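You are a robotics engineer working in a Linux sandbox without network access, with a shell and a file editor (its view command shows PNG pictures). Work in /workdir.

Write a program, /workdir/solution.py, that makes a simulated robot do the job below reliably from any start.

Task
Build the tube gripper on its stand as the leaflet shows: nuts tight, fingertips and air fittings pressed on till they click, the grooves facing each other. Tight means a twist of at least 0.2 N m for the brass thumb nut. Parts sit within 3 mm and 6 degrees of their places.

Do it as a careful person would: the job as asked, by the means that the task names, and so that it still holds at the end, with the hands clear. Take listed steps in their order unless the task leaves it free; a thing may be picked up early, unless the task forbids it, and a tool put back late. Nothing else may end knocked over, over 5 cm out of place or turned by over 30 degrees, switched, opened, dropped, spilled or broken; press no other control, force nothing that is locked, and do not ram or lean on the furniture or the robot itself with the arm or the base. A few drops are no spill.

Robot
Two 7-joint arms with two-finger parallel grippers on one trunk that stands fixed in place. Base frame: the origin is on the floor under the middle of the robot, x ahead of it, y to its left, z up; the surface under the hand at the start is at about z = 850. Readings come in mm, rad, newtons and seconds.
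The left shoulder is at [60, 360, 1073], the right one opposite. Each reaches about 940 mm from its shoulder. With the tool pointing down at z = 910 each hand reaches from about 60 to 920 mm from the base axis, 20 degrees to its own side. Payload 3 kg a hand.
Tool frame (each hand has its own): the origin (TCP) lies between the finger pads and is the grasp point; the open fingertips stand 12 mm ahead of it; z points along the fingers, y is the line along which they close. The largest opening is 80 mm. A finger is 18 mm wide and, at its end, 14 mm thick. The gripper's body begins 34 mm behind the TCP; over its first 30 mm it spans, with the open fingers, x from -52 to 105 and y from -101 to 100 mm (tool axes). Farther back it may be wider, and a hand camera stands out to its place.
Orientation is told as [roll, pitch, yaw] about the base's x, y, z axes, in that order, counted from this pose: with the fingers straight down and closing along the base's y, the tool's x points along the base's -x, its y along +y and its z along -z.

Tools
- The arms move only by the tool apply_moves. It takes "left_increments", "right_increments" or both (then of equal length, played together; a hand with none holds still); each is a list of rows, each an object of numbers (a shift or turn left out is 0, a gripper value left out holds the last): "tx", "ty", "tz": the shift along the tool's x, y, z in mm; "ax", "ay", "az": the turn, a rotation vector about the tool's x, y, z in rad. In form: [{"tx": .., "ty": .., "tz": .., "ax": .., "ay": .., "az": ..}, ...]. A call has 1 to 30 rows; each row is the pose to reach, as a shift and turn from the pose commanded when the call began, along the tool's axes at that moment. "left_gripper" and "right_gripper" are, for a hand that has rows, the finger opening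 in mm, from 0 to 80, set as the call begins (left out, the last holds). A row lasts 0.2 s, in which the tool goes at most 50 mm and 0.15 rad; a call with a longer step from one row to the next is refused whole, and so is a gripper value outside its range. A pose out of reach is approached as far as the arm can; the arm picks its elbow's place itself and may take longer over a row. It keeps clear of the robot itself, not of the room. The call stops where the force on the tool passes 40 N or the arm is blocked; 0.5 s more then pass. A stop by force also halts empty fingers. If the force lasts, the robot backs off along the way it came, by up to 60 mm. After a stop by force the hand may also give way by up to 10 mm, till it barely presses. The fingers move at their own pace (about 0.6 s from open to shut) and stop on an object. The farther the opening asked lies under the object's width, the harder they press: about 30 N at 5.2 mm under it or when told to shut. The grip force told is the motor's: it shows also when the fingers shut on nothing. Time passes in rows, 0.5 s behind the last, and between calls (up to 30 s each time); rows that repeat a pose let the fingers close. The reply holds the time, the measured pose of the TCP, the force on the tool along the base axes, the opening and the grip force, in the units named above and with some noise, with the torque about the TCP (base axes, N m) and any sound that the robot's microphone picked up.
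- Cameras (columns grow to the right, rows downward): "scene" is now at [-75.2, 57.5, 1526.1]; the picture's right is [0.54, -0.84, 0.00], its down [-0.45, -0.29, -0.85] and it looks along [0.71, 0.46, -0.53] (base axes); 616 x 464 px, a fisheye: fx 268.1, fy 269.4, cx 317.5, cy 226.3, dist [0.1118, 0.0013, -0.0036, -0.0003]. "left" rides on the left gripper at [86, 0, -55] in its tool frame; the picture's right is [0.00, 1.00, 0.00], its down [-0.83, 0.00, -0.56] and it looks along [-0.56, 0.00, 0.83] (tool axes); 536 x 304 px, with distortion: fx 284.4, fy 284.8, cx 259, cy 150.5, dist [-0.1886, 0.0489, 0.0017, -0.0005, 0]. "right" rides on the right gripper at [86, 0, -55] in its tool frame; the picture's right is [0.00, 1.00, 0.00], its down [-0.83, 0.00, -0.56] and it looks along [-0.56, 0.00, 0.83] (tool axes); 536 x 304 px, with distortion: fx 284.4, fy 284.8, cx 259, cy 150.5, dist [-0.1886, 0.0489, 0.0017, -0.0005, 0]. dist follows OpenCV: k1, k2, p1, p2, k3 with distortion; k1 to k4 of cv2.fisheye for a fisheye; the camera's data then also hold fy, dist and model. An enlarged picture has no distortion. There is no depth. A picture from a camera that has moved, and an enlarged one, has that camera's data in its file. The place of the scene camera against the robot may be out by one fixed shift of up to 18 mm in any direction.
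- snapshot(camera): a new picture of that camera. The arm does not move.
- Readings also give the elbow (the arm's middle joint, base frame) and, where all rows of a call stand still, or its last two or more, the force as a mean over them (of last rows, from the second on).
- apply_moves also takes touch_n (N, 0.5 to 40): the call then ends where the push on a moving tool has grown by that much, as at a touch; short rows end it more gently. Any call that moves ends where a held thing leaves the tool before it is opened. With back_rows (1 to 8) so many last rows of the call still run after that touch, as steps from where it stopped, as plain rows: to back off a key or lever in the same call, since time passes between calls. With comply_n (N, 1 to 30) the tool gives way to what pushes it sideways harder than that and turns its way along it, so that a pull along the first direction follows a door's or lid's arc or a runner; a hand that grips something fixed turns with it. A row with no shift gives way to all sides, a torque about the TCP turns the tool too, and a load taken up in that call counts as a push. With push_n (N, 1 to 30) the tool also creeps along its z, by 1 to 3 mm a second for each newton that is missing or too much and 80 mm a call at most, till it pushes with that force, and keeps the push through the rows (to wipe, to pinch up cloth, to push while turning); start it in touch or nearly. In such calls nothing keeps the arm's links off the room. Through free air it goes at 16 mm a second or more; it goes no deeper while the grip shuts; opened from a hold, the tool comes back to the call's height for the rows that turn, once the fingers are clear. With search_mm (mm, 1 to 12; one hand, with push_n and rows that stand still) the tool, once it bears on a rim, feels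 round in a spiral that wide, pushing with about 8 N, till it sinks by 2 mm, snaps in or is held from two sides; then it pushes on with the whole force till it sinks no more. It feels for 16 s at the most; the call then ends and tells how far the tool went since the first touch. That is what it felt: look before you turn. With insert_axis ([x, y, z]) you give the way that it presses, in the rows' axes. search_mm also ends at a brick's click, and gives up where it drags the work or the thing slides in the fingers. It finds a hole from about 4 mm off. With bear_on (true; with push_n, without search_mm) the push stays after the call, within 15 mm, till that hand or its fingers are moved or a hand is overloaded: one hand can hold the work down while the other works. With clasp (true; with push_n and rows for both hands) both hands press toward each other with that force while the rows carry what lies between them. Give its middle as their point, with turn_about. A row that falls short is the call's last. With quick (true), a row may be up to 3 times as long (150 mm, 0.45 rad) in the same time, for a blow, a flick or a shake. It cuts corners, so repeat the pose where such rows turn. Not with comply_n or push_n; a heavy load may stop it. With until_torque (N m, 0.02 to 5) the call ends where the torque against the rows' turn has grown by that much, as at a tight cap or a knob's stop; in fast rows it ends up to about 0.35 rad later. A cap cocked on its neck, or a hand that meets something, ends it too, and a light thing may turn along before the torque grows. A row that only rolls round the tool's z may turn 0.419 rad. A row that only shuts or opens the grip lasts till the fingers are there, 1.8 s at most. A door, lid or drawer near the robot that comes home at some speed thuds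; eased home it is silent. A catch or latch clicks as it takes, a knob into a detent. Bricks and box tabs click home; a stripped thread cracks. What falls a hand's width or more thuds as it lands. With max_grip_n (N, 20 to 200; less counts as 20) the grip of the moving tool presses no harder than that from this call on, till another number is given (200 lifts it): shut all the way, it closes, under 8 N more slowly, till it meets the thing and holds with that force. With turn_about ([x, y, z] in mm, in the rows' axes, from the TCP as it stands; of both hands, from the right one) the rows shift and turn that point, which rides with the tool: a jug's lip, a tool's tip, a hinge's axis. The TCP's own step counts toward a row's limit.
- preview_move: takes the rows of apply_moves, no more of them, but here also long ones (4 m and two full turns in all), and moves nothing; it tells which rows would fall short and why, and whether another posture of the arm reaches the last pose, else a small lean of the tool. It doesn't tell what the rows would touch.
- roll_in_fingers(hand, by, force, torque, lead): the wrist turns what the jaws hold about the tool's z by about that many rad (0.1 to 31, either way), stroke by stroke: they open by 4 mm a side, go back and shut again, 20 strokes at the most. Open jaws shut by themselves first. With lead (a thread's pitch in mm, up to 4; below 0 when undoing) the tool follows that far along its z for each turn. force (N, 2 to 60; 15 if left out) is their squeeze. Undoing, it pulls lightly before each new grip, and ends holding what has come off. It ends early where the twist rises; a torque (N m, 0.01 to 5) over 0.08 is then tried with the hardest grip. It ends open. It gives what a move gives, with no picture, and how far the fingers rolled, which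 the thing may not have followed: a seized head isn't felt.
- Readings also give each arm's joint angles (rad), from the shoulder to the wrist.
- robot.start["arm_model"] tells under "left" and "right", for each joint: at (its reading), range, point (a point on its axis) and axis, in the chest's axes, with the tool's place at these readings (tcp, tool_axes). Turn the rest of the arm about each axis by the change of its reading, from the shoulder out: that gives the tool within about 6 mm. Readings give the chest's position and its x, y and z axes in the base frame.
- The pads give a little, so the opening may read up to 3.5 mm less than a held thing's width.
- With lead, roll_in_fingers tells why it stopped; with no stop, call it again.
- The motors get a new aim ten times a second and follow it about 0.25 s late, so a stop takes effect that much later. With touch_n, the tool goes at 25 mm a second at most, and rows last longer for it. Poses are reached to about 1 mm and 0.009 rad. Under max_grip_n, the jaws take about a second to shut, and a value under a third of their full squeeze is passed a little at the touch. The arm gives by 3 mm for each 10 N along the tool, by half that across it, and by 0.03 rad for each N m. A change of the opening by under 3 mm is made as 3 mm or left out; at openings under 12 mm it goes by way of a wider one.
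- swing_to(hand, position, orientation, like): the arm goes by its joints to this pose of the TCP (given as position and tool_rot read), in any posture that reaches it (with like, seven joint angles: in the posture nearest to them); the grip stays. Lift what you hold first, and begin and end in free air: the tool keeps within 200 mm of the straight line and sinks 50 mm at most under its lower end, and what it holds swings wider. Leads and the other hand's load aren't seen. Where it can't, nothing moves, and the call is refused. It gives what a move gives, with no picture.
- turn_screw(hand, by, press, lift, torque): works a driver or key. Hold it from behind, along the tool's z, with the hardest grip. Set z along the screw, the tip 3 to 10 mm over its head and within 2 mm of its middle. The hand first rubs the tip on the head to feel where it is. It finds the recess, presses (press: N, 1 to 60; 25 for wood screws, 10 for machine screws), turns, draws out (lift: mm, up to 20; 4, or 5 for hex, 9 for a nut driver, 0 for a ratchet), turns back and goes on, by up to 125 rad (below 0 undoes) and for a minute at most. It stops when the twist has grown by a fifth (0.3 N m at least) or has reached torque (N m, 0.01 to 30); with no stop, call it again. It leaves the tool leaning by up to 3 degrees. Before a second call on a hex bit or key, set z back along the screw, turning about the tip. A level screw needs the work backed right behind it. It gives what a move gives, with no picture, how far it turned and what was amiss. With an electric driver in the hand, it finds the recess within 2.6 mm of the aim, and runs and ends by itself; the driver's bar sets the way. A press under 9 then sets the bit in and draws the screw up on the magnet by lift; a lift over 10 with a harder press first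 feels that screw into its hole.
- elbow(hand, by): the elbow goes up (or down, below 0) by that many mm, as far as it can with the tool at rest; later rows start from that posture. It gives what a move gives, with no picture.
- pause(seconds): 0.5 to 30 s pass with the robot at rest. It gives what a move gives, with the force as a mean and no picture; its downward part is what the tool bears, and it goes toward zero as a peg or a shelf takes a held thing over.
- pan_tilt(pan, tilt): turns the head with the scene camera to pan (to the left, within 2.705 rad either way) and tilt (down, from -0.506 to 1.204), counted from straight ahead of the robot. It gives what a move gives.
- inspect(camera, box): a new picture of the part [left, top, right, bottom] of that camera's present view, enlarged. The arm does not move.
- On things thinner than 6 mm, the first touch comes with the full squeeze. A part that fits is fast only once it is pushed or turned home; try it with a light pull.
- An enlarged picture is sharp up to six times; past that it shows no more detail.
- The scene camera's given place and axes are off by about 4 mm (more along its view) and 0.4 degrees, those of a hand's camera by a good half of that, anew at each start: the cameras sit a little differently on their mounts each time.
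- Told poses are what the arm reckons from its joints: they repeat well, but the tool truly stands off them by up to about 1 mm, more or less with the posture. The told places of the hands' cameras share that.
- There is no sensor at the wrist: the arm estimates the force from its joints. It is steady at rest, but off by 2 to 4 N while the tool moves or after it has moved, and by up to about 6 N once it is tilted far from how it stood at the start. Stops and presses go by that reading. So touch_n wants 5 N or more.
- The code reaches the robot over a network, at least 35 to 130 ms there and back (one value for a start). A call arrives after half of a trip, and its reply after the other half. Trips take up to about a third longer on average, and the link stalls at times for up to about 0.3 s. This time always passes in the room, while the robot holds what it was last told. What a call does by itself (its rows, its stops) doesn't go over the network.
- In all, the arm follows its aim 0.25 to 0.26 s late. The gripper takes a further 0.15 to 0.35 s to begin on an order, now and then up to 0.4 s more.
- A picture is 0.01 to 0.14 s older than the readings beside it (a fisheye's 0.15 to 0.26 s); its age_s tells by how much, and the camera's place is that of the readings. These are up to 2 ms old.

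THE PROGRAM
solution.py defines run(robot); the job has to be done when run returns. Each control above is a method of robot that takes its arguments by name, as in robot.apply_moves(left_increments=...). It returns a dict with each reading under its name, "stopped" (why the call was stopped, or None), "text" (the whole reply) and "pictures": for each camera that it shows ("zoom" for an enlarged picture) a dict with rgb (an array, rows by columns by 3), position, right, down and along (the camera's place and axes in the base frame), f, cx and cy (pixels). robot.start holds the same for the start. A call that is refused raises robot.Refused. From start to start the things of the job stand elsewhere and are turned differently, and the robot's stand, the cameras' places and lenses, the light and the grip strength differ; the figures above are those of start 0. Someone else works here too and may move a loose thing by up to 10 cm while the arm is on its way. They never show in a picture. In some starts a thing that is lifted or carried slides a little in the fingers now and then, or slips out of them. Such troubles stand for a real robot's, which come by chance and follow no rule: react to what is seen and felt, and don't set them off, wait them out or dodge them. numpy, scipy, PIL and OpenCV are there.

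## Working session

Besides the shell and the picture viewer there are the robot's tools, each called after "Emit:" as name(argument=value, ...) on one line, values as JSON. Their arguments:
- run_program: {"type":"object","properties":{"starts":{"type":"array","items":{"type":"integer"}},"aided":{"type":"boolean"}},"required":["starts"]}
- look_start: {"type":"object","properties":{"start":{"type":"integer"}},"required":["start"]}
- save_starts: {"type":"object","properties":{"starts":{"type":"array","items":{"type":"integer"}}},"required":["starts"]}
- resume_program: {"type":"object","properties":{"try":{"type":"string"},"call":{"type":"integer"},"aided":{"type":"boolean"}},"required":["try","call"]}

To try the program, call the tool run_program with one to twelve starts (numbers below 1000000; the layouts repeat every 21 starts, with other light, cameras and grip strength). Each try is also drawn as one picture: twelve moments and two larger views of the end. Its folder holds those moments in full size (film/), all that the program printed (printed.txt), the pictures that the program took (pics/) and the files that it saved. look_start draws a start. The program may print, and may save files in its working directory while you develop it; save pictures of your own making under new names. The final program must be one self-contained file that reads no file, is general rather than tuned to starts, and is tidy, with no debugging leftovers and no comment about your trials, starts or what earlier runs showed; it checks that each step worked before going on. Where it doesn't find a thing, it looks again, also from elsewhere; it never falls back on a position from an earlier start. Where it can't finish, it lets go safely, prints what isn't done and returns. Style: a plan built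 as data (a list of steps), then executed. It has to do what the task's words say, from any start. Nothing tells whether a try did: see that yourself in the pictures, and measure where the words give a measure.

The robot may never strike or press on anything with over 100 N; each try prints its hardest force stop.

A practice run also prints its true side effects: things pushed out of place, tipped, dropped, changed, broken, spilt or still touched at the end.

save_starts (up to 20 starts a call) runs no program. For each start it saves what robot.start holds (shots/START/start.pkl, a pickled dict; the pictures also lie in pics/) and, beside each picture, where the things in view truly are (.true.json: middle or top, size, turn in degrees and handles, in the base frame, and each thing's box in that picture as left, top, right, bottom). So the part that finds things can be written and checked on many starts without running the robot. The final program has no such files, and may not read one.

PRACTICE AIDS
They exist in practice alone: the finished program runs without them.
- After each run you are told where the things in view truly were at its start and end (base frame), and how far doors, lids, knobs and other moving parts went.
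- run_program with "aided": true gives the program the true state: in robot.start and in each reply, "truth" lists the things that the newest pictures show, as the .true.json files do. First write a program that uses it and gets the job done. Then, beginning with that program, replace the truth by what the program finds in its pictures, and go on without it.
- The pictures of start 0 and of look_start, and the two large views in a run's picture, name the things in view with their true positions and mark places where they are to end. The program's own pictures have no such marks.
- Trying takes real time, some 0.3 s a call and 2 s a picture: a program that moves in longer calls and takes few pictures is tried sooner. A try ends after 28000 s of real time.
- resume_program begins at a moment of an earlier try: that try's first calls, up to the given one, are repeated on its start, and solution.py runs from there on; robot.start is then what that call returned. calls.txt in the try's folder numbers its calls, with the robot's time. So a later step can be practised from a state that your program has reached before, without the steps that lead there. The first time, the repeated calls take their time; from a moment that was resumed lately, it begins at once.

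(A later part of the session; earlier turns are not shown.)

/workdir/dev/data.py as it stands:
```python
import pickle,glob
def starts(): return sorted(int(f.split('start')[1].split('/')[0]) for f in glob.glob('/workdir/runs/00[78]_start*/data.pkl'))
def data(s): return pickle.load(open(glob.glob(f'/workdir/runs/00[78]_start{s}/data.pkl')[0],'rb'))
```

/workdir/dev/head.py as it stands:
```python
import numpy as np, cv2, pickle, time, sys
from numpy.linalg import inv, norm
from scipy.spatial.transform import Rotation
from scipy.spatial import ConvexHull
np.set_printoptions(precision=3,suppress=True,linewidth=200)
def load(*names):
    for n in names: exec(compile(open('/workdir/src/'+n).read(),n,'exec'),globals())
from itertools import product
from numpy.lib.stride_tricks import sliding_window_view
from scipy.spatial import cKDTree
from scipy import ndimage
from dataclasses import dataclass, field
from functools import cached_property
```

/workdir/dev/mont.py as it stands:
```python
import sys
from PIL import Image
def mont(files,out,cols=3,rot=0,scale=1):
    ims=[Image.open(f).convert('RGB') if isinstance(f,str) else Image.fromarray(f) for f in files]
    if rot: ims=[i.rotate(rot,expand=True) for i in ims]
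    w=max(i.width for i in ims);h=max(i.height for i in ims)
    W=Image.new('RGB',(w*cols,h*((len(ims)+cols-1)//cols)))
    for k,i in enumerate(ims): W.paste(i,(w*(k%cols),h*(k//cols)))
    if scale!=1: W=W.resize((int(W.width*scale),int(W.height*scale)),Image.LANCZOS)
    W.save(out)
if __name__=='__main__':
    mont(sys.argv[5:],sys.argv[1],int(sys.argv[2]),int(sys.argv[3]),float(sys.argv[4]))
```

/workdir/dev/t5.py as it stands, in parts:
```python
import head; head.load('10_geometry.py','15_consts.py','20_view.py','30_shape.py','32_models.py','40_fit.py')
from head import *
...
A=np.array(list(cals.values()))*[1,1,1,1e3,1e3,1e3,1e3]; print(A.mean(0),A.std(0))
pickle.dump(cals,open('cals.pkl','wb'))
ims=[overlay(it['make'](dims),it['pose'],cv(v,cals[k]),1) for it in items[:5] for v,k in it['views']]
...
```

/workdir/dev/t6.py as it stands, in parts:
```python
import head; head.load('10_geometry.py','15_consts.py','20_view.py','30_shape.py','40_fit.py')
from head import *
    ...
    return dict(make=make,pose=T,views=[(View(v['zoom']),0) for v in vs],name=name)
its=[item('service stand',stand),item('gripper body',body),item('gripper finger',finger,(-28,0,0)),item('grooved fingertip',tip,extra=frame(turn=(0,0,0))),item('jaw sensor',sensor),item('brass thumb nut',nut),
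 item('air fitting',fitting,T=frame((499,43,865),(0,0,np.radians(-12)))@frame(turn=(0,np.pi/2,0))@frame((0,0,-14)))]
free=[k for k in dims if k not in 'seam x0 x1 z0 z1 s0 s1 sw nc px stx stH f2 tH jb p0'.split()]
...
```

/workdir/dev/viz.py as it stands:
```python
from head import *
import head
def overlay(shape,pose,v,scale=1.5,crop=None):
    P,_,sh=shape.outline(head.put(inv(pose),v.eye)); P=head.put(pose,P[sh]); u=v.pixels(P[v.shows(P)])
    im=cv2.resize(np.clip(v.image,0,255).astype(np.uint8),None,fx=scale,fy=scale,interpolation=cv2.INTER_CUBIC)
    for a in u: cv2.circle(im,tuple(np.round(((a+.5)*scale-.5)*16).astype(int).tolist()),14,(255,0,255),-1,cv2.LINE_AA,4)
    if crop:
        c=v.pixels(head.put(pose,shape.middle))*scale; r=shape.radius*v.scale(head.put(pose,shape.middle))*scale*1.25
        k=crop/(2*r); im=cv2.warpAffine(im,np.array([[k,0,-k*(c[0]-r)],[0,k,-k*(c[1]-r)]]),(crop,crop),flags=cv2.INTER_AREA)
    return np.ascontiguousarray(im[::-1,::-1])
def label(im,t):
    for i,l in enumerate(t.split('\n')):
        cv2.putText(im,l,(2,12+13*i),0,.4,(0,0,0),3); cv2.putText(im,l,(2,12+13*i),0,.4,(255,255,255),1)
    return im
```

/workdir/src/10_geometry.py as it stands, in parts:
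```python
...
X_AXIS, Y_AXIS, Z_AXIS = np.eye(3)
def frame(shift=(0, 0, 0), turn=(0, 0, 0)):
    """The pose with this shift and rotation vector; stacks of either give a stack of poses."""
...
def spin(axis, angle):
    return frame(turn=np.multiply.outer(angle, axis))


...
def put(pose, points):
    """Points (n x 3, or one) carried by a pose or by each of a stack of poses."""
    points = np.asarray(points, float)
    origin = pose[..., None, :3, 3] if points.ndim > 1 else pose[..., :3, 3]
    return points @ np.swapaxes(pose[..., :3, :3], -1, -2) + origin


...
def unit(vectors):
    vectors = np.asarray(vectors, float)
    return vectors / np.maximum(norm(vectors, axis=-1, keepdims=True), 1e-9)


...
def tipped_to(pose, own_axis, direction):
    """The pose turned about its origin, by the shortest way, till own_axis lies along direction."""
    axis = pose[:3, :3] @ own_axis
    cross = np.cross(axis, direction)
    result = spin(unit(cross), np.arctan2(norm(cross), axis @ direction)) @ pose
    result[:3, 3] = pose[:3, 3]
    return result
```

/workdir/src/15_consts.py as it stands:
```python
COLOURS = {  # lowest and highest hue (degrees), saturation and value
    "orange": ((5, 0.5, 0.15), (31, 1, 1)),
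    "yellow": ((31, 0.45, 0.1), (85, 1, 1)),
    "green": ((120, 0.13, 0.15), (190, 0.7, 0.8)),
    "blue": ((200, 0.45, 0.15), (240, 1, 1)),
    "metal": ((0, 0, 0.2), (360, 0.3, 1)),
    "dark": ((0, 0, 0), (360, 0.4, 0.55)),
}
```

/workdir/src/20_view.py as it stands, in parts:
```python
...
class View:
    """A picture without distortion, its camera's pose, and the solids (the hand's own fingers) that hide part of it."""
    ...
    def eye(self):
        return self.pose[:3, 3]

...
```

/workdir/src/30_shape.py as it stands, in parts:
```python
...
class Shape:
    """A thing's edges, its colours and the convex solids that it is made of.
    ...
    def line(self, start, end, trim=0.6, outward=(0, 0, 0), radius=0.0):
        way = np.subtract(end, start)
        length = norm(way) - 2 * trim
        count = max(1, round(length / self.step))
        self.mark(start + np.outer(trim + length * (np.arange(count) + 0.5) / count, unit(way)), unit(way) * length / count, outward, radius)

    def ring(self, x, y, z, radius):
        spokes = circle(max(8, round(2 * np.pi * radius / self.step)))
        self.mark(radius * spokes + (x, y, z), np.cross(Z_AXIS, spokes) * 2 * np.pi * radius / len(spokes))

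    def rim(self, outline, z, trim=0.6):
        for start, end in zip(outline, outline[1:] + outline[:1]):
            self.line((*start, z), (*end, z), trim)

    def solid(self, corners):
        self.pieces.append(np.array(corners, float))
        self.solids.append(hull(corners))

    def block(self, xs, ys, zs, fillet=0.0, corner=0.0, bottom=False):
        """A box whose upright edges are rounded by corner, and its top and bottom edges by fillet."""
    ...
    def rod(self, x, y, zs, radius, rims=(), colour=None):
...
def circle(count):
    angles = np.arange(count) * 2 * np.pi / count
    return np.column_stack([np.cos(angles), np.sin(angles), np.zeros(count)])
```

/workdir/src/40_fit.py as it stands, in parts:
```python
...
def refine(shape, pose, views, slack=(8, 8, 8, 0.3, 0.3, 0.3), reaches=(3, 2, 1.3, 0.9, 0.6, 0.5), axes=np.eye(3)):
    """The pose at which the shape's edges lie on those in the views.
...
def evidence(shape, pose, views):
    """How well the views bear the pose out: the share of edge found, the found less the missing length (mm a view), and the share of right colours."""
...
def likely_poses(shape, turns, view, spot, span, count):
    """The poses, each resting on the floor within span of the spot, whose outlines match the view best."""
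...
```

View /tmp/a.png

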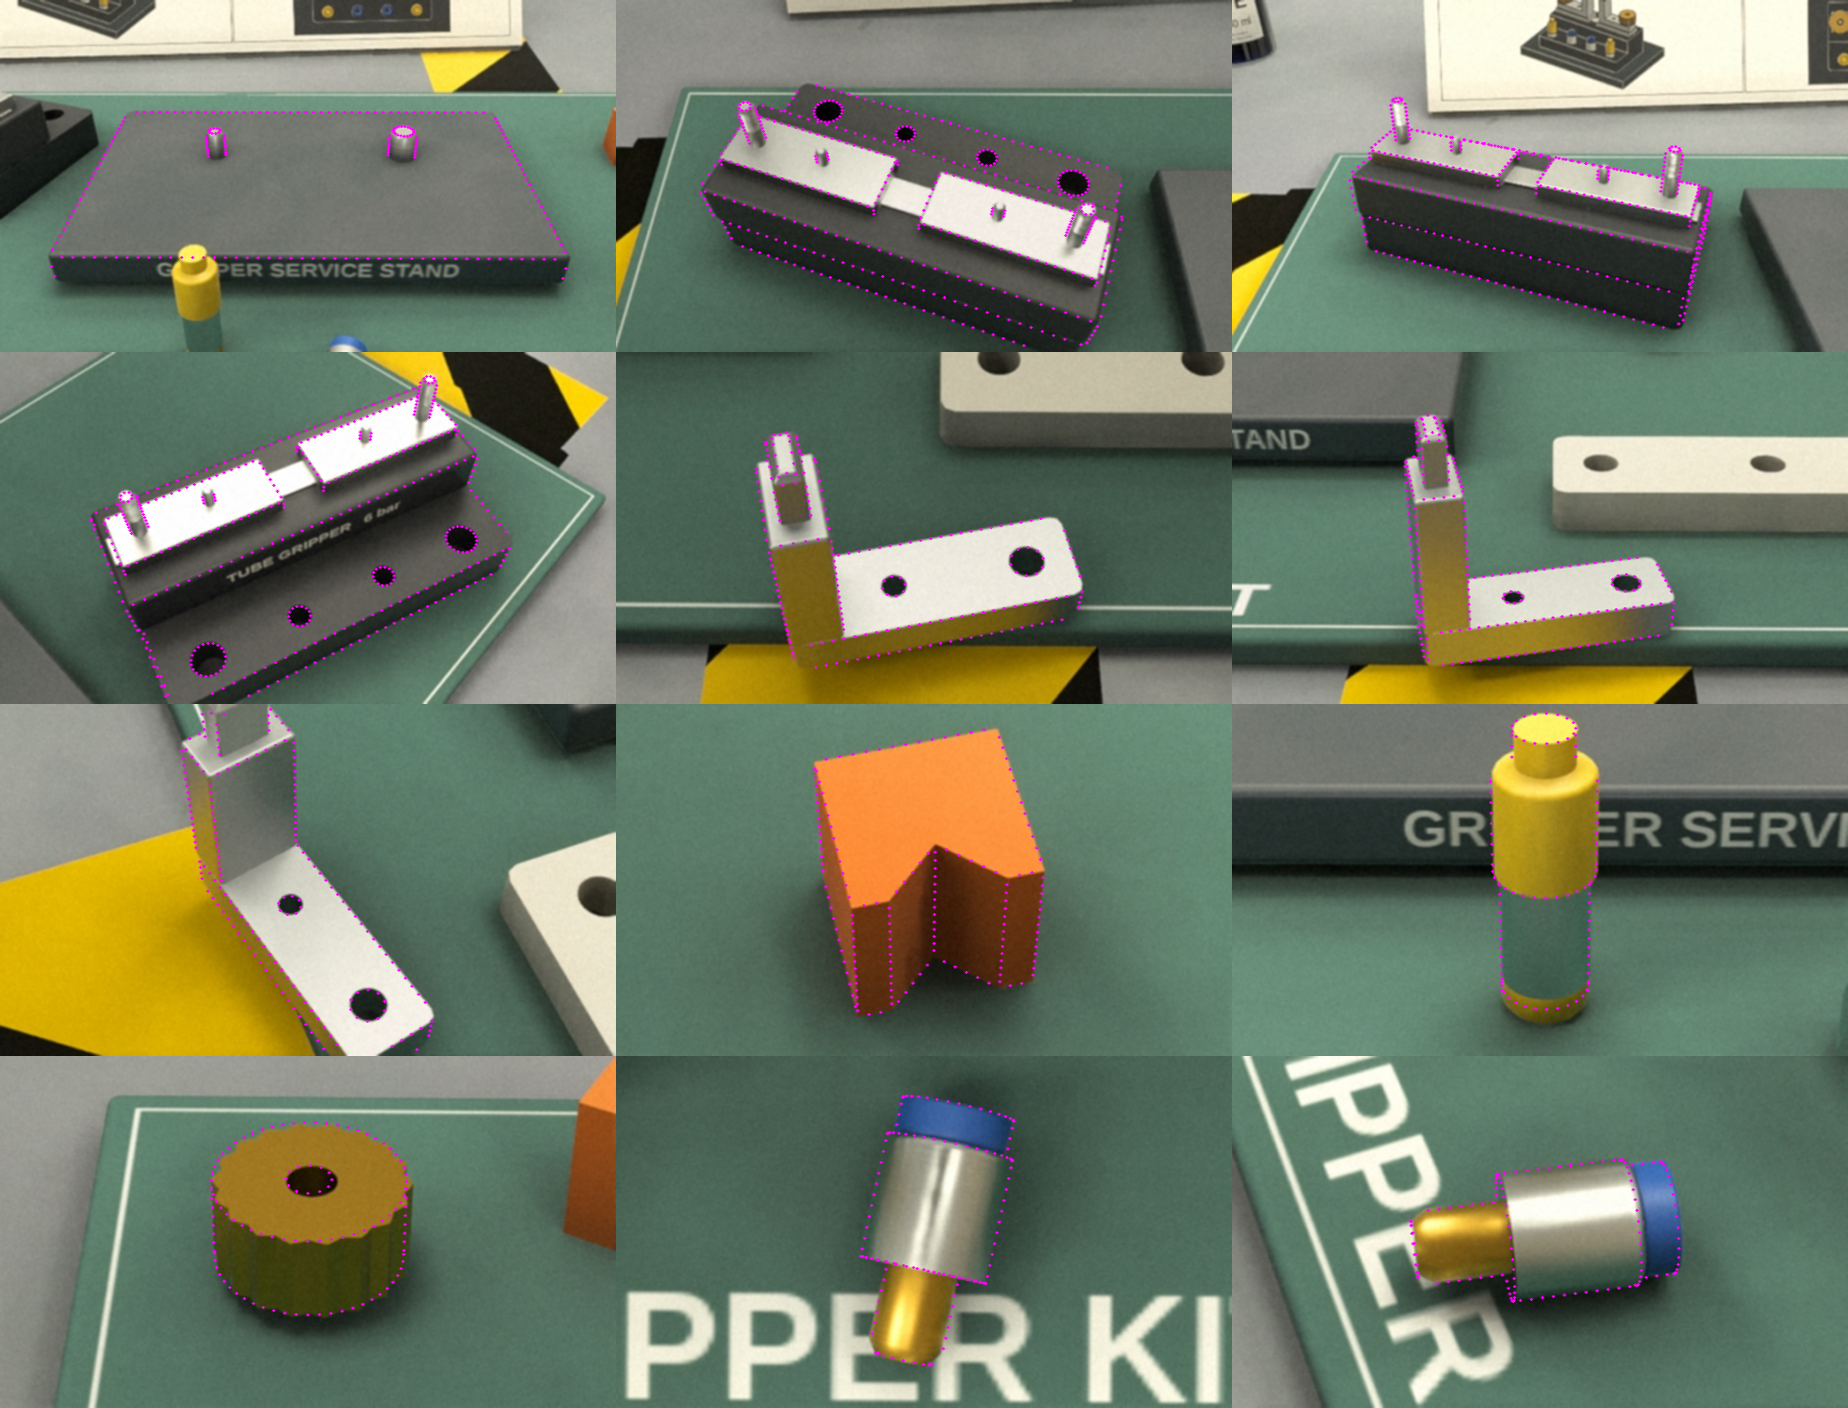

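```bash
cd /workdir/dev && ls ../runs/002_start1/pics ../runs/003_start4/pics ../runs/004_start4/pics | grep png | tr '\n' ' '; python3 - <<'E'
import pickle,numpy as np
from mont import mont
from data import *
import glob
ims=[]
for s in (8,9,11,12,13):
    D=data(s)
    for p in D['parts']:
        if 'tip' in p['t']['name'] and p['t']['tilt']>5: ims.append(p['near'][1]['rgb'][:,110:426]); print(s,p['t'])
mont(ims,'/tmp/a.png',4,180,1.2)
mont(sorted(glob.glob('../runs/003_start4/pics/*zoom.png'))[:24],'/tmp/b.png',6,180,0.55)
E
```

```text
000_left.png 000_right.png 000_scene.png 000_left.png 000_right.png 000_scene.png 004_zoom.png 007_left.png 008_zoom.png 009_zoom.png 010_zoom.png 011_zoom.png 000_left.png 000_right.png 000_scene.png 006_left.png 007_zoom.png 008_zoom.png 009_zoom.png 010_zoom.png 011_zoom.png 012_zoom.png 013_zoom.png 014_zoom.png 015_zoom.png 016_zoom.png 017_zoom.png 018_zoom.png 019_zoom.png 8 {'name': 'grooved fingertip', 'centre': [754.0, -79.0, 859.0], 'size': [19.0, 20.0, 22.0], 'yaw': 91.0, 'tilt': 90, 'foot_top_z': [850.0, 869.0]}
9 {'name': 'grooved fingertip', 'centre': [811.0, 45.0, 860.0], 'size': [19.0, 20.0, 22.0], 'yaw': -28.0, 'tilt': 90, 'foot_top_z': [850.0, 869.0]}
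9 {'name': 'grooved fingertip', 'centre': [811.0, 94.0, 859.0], 'size': [19.0, 20.0, 22.0], 'yaw': -178.0, 'tilt': 90, 'foot_top_z': [850.0, 869.0]}
11 {'name': 'grooved fingertip', 'centre': [803.0, 81.0, 860.0], 'size': [19.0, 20.0, 22.0], 'yaw': 76.0, 'tilt': 90, 'foot_top_z': [850.0, 870.0]}
12 {'name': 'grooved fingertip', 'centre': [784.0, -2.0, 860.0], 'size': [19.0, 20.0, 22.0], 'yaw': 0.0, 'tilt': 90, 'foot_top_z': [850.0, 869.0]}
13 {'name': 'grooved fingertip', 'centre': [815.0, -77.0, 860.0], 'size': [19.0, 20.0, 22.0], 'yaw': 62.0, 'tilt': 90, 'foot_top_z': [850.0, 870.0]}
```

View /tmp/a.png

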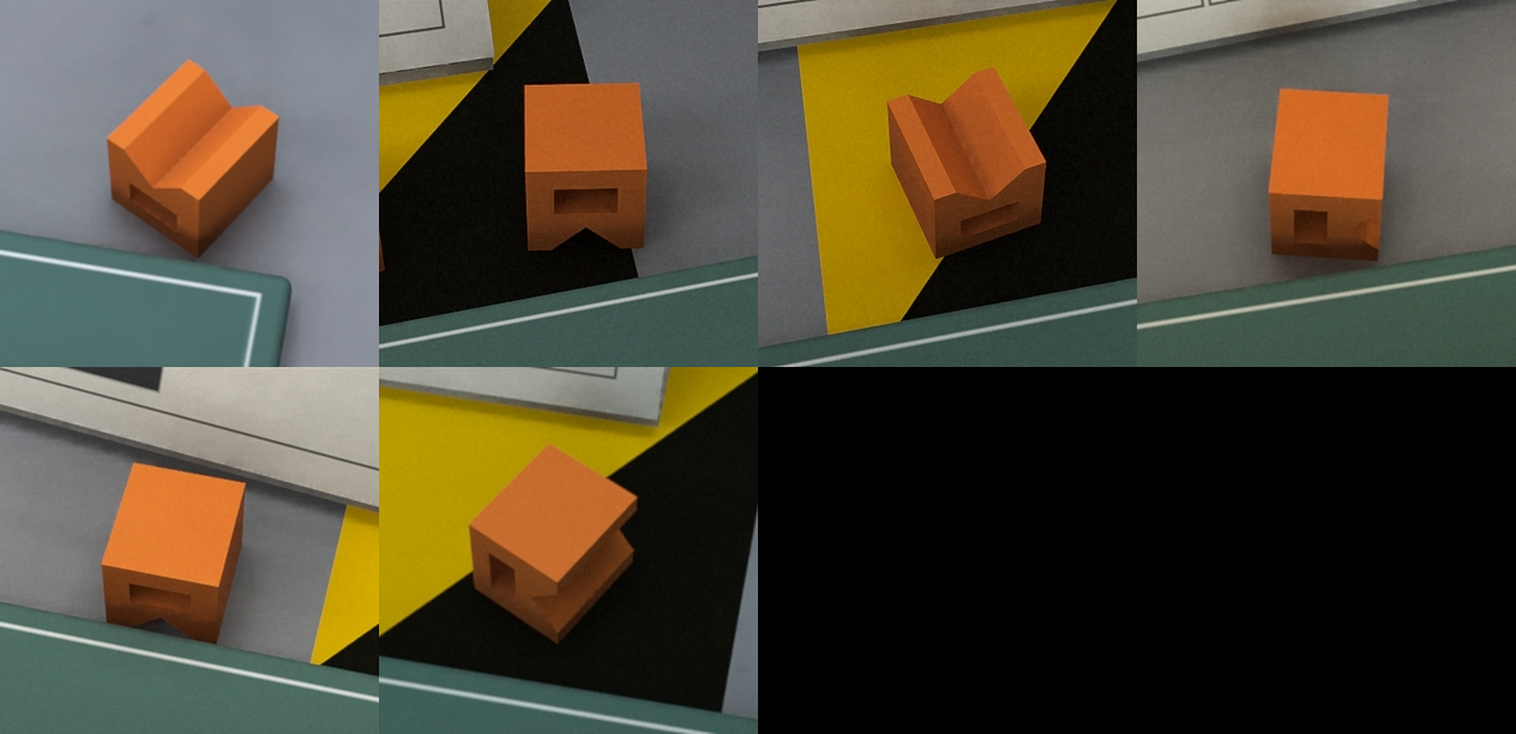

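View /tmp/b.png

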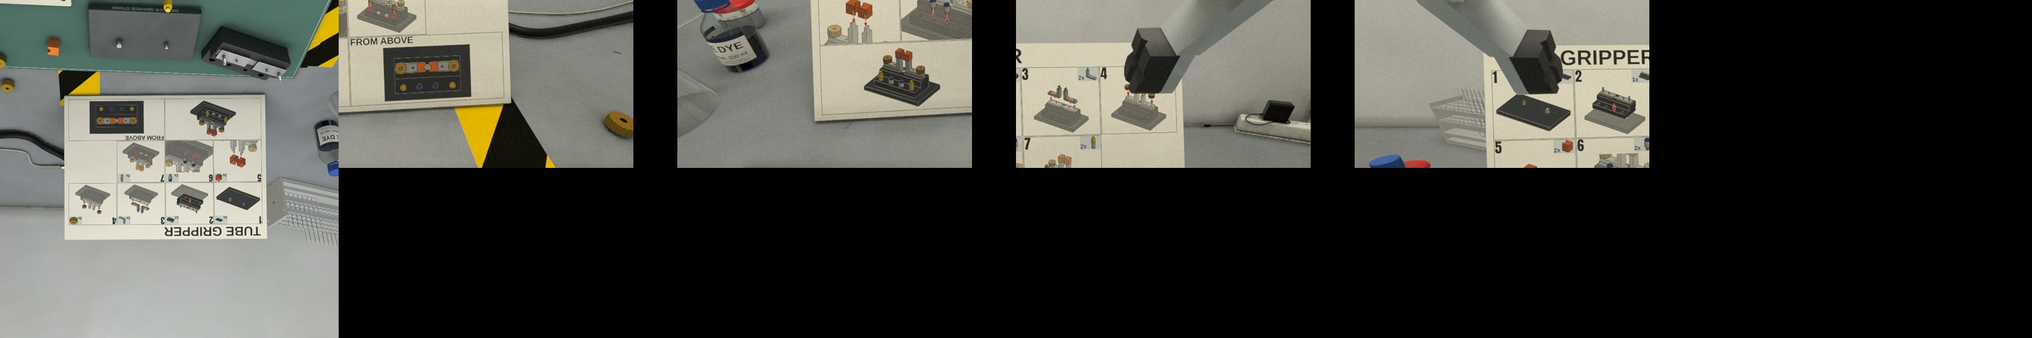

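```bash
cd /workdir/dev && python3 - <<'E'
from mont import mont
import glob
mont(sorted(glob.glob('../runs/004_start4/pics/*zoom.png')),'/tmp/b.png',4,180,0.9)
E
```

```text
(no output)
```

View /tmp/b.png

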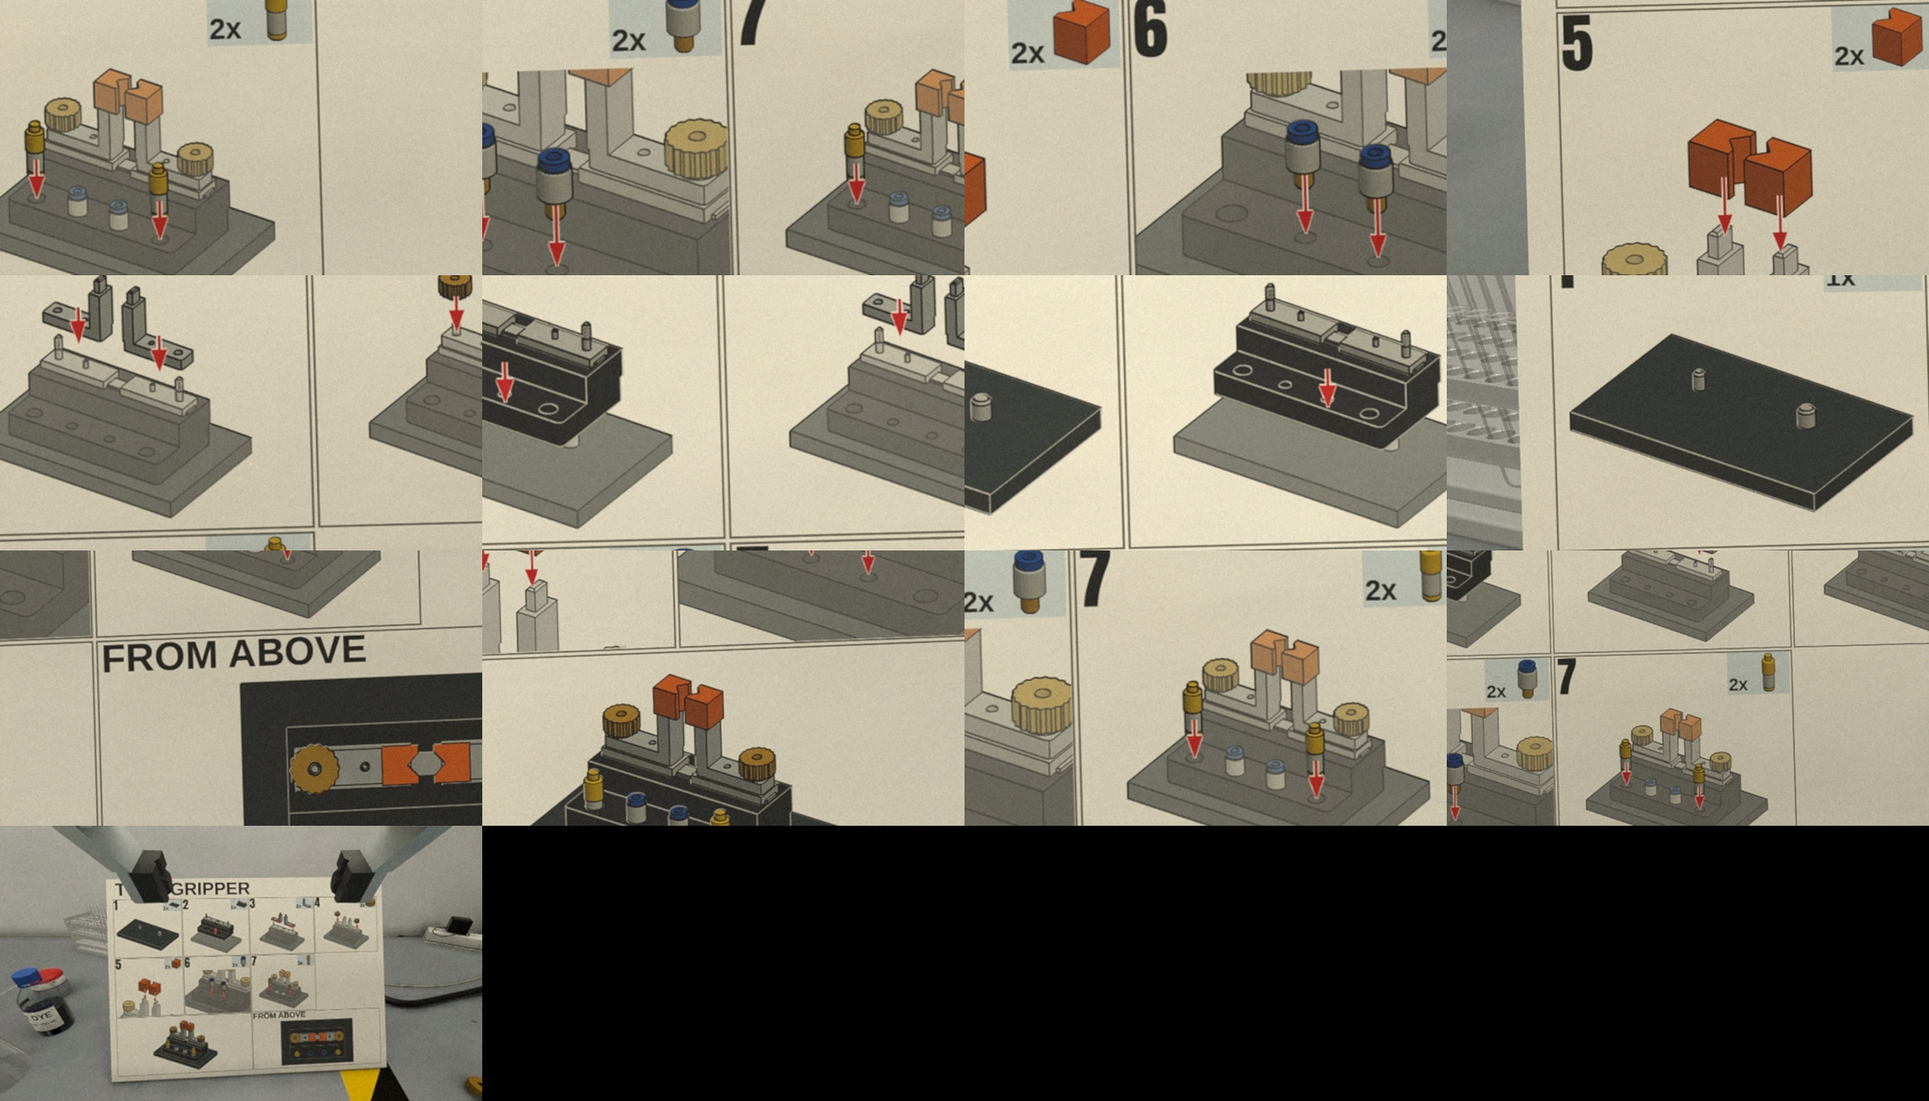

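```bash
cd /workdir && cat > src/32_models.py <<'E'
def stand_shape():
    shape = Shape(4)
    shape.block((-95, 95), (-57.5, 57.5), (0, 16.5), fillet=2.5, corner=2.5)
    shape.step = 1.5
    for x, radius in ((-42, 4), (42, 6)):
        shape.rod(x, 12.5, (16.5, 28.3), radius)
        shape.ring(x, 12.5, 30, radius - 1.5)
    return shape


def body_shape():
    shape = Shape(4)
    shape.block((-72, 72), (-38, 38), (0, 19), corner=4, bottom=True)
    shape.block((-72, 72), (-5, 37.5), (19, 39.3), fillet=1.2, corner=1.2)
    for side in (-1, 1):
        shape.step = 3
        shape.block((8.2 * side, 68.1 * side), (5.05, 26.95), (41, 46.8))
        shape.step = 1.8
        shape.rod(58 * side, 16, (46.8, 66), 3)
        shape.ring(58 * side, 16, 67, 1.95)
        shape.rod(32 * side, 16, (46.8, 52.8), 2)
        shape.ring(18 * side, -26, 19, 4.1)
        shape.ring(54 * side, -26, 19, 6.15)
    shape.paints.append(("dark", np.array(list(product((-66, -36, 0, 36, 66), (-30, -18), (19,))))))
    return shape


def finger_shape():
    shape = Shape(2)
    shape.block((0, 56), (-9.05, 9.05), (0, 9), corner=2, bottom=True)
    shape.block((0, 10), (-8.9, 8.9), (9, 42.2), fillet=0.6, corner=0.6)
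    shape.block((2.5, 7.5), (-5, 5), (42.2, 52.8))
    shape.block((3.7, 6.3), (-3.8, 3.8), (52.8, 54))
    for (x, radius), z in product(((21, 2.2), (47, 3.2)), (0, 9)):
        shape.ring(x, 0, z, radius)
    return shape


def tip_shape():
    shape = Shape(1.5)
    outline = [(9.6, -10), (-9.6, -10), (-9.6, -6), (-3.8, 0), (-9.6, 6), (-9.6, 10), (9.6, 10)]
    shape.rim(outline, 0)
    shape.rim(outline, 22)
    shape.rim([(0.2, -5.2), (5.6, -5.2), (5.6, 5.2), (0.2, 5.2)], 0)
    for corner in outline:
        shape.line((*corner, 0), (*corner, 22))
    for side in (-1, 1):
        shape.solid([(x, side * y, z) for x, y in ((9.6, -1), (9.6, 10), (-9.6, 10), (-9.6, 6), (-2.8, -1)) for z in (0, 22)])
    shape.paints.append(("orange", np.array([(4, 10, 11), (4, -10, 11), (9.6, 0, 11), (-9.6, 8, 11), (-9.6, -8, 11), (4, 0, 22), (-3, 7, 0), (-3, -7, 0)])))
    return shape


def nut_shape():
    shape = Shape(1.5)
    shape.rod(0, 0, (4, 16), 12.6, rims=(0, 1))
    shape.rod(0, 0, (0, 4), 7, rims=(0,))
    shape.ring(0, 0, 16, 3.2)
    shape.ring(0, 0, 0, 3.2)
    shape.paints.append(("yellow", np.vstack([radius * circle(8) + (0, 0, z) for radius, z in ((9.5, 4), (12.6, 10), (9.5, 16))])))
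    return shape


def fitting_shape():
    shape = Shape(1.2)
    shape.rod(0, 0, (1.2, 10), 4, colour="yellow")
    shape.ring(0, 0, 0, 3.1)
    shape.solid(np.vstack([3 * circle(6) + (0, 0, z) for z in (0, 1.2)]))
    shape.rod(0, 0, (10, 23.6), 7, rims=(0, 1))
    shape.rod(0, 0, (24, 28), 6.2, rims=(1,), colour="blue")
    shape.paints.append(("blue", 5 * circle(8) + (0, 0, 28)))
    return shape


def sensor_shape():
    shape = Shape(1.5)
    shape.rod(0, 0, (1.2, 22), 6)
    shape.ring(0, 0, 3.2, 6)
    shape.solid(np.vstack([4.8 * circle(12) + (0, 0, z) for z in (0, 1.2)]))
    shape.rod(0, 0, (22, 37), 6.85, rims=(0,), colour="yellow")
    shape.rod(0, 0, (38, 43), 4, rims=(1,), colour="yellow")
    return shape


def pads_shape(gap):
    """The hand's own pads and fingers, in the tool's frame."""
    shape = Shape(1)
    for side in (-1, 1):
        face, inner, seam, back = (side * (gap / 2 + depth) for depth in (0.5, 3, 9.1, 14))
        shape.solid(list(product((-9, 9), (face, back), (-6.5, 8.6))))
        shape.solid([(x, side * (gap / 2 + y), z) for x in (-10.5, 10.5) for y, z in ((10, -7), (15, -7), (25, -23), (25, -34), (12, -34))])
        shape.line((9, seam, -6.5), (9, seam, 8.6), 1.5)
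        for x, z in ((9, 8.6), (9, -6.5), (-9, -6.5)):
            shape.line((x, inner, z), (x, seam, z))
    return shape
E
cat > dev/t7.py <<'E'
import head; head.load('10_geometry.py','15_consts.py','20_view.py','30_shape.py','32_models.py','40_fit.py')
from head import *
from data import *
from viz import *
from mont import mont
SH={'gripper body':body_shape(),'gripper finger':finger_shape(),'jaw sensor':sensor_shape(),'grooved fingertip':tip_shape(),'brass thumb nut':nut_shape(),'air fitting':fitting_shape()}
cals=pickle.load(open('cals.pkl','rb'))
def turns_for(name):
    if name=='gripper body': ups=[Z_AXIS]; n=72
    elif name in('jaw sensor','brass thumb nut','air fitting'): ups=[(np.sin(a),0,np.cos(a)) for a in np.radians(np.arange(0,181,15))]; n=30
    else: ups=[u for u in product((-1,0,1),repeat=3) if any(u)]; ups=[np.array(u)*(1,1,1) for u in ups]; n=36
    T=[]
    for u in ups:
        R=tipped_to(np.eye(4),unit(u),Z_AXIS) if unit(u)[2]>-.999 else spin(X_AXIS,np.pi)
        m=1 if (n==30 and abs(u[2])>.999) else n
        T.append(spin(Z_AXIS,np.arange(m)*2*np.pi/m)@R)
    return np.concatenate(T)
TU={k:turns_for(k) for k in SH}
def find(name,V,spot):
    sh=SH[name]; res=[]
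    for T in likely_poses(sh,TU[name],V[0],spot,sh.radius*.45,12):
        T=refine(sh,T,V,reaches=np.array([2.5,1.8,1.2,.8,.6])*max(1,sh.radius/30)); res.append((evidence(sh,T,V),T))
    res.sort(key=lambda r:-r[0][1]*(r[0][2]>.6)); return res
if __name__=='__main__':
  ims=[]; rng=np.random.default_rng(0); only=sys.argv[1].split(',')
  for s in starts():
    D=data(s)
    for p in D['parts']:
        t=p['t']; name=t['name']
        if not any(o in name for o in only): continue
        c=cals[s,p['near'][0]['hand']]; V=[View(p['near'][i],frame(c[:3],c[3:6])) for i in (1,0,2)]
        t0=time.time(); sh=SH[name]
        res=find(name,V,np.r_[t['centre'][:2]+rng.uniform(-3,3,2),854]); e,T=res[0]
        low=put(T,sh.corners)[:,2].min(); mid=put(T,sh.middle); tilt=np.degrees(np.arccos(T[2,2]))
        riv=[r for r in res if norm(r[1][:3,2]-T[:3,2])>.4 or (len(TU[name])>400 and norm(r[1][:3,0]-T[:3,0])>.4)]
        txt='%d %s e %.2f %.0f %.2f riv %.0f\nd %s low %.1f/%d tilt %.0f/%d'%(s,name.split()[-1],*e,riv[0][0][1] if riv else -99,(mid-t['centre']).round(0),low,t['foot_top_z'][0],tilt,t['tilt'])
        if len(sys.argv)>2: print(txt.replace('\n',' '),'%.1fs'%(time.time()-t0))
        ims.append(label(overlay(sh,T,V[0],1.5,270),txt))
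  mont(ims,'/tmp/a.png',7)
E
cd dev; time python3 t7.py "gripper finger,body"
```

```text
real	0m49.947s
user	0m48.130s
sys	0m1.151s
```

View /tmp/a.png

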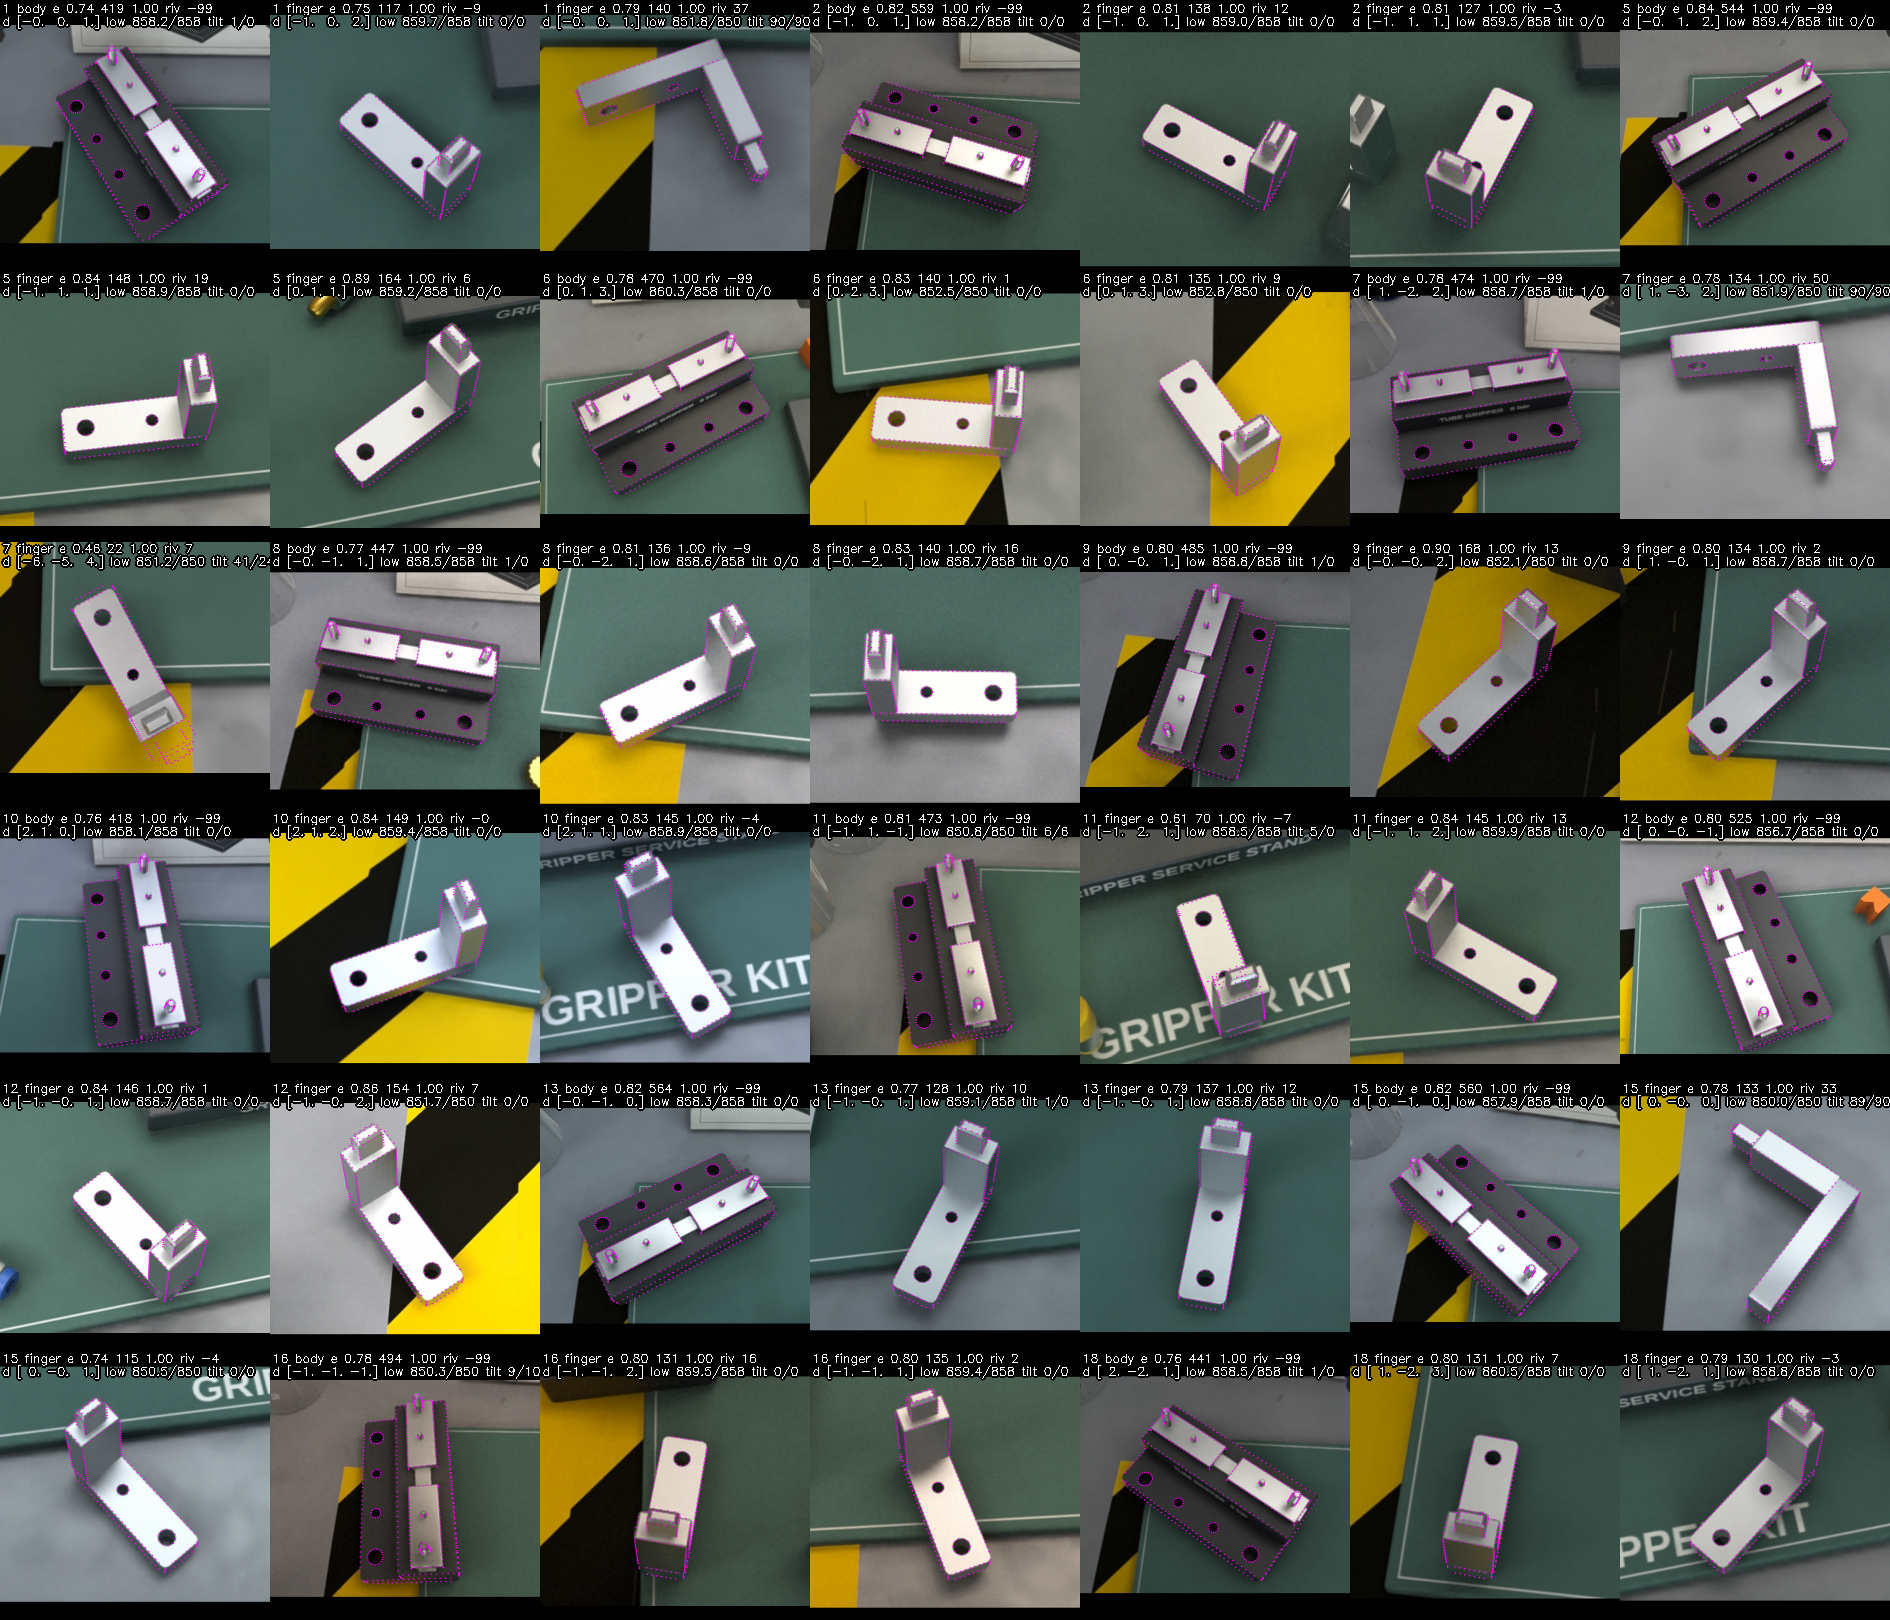

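```bash
cd /workdir/dev; (python3 t7.py "tip,nut" && cp /tmp/a.png /tmp/b.png; python3 t7.py "sensor,fitting")
```

```text
(no output)
```

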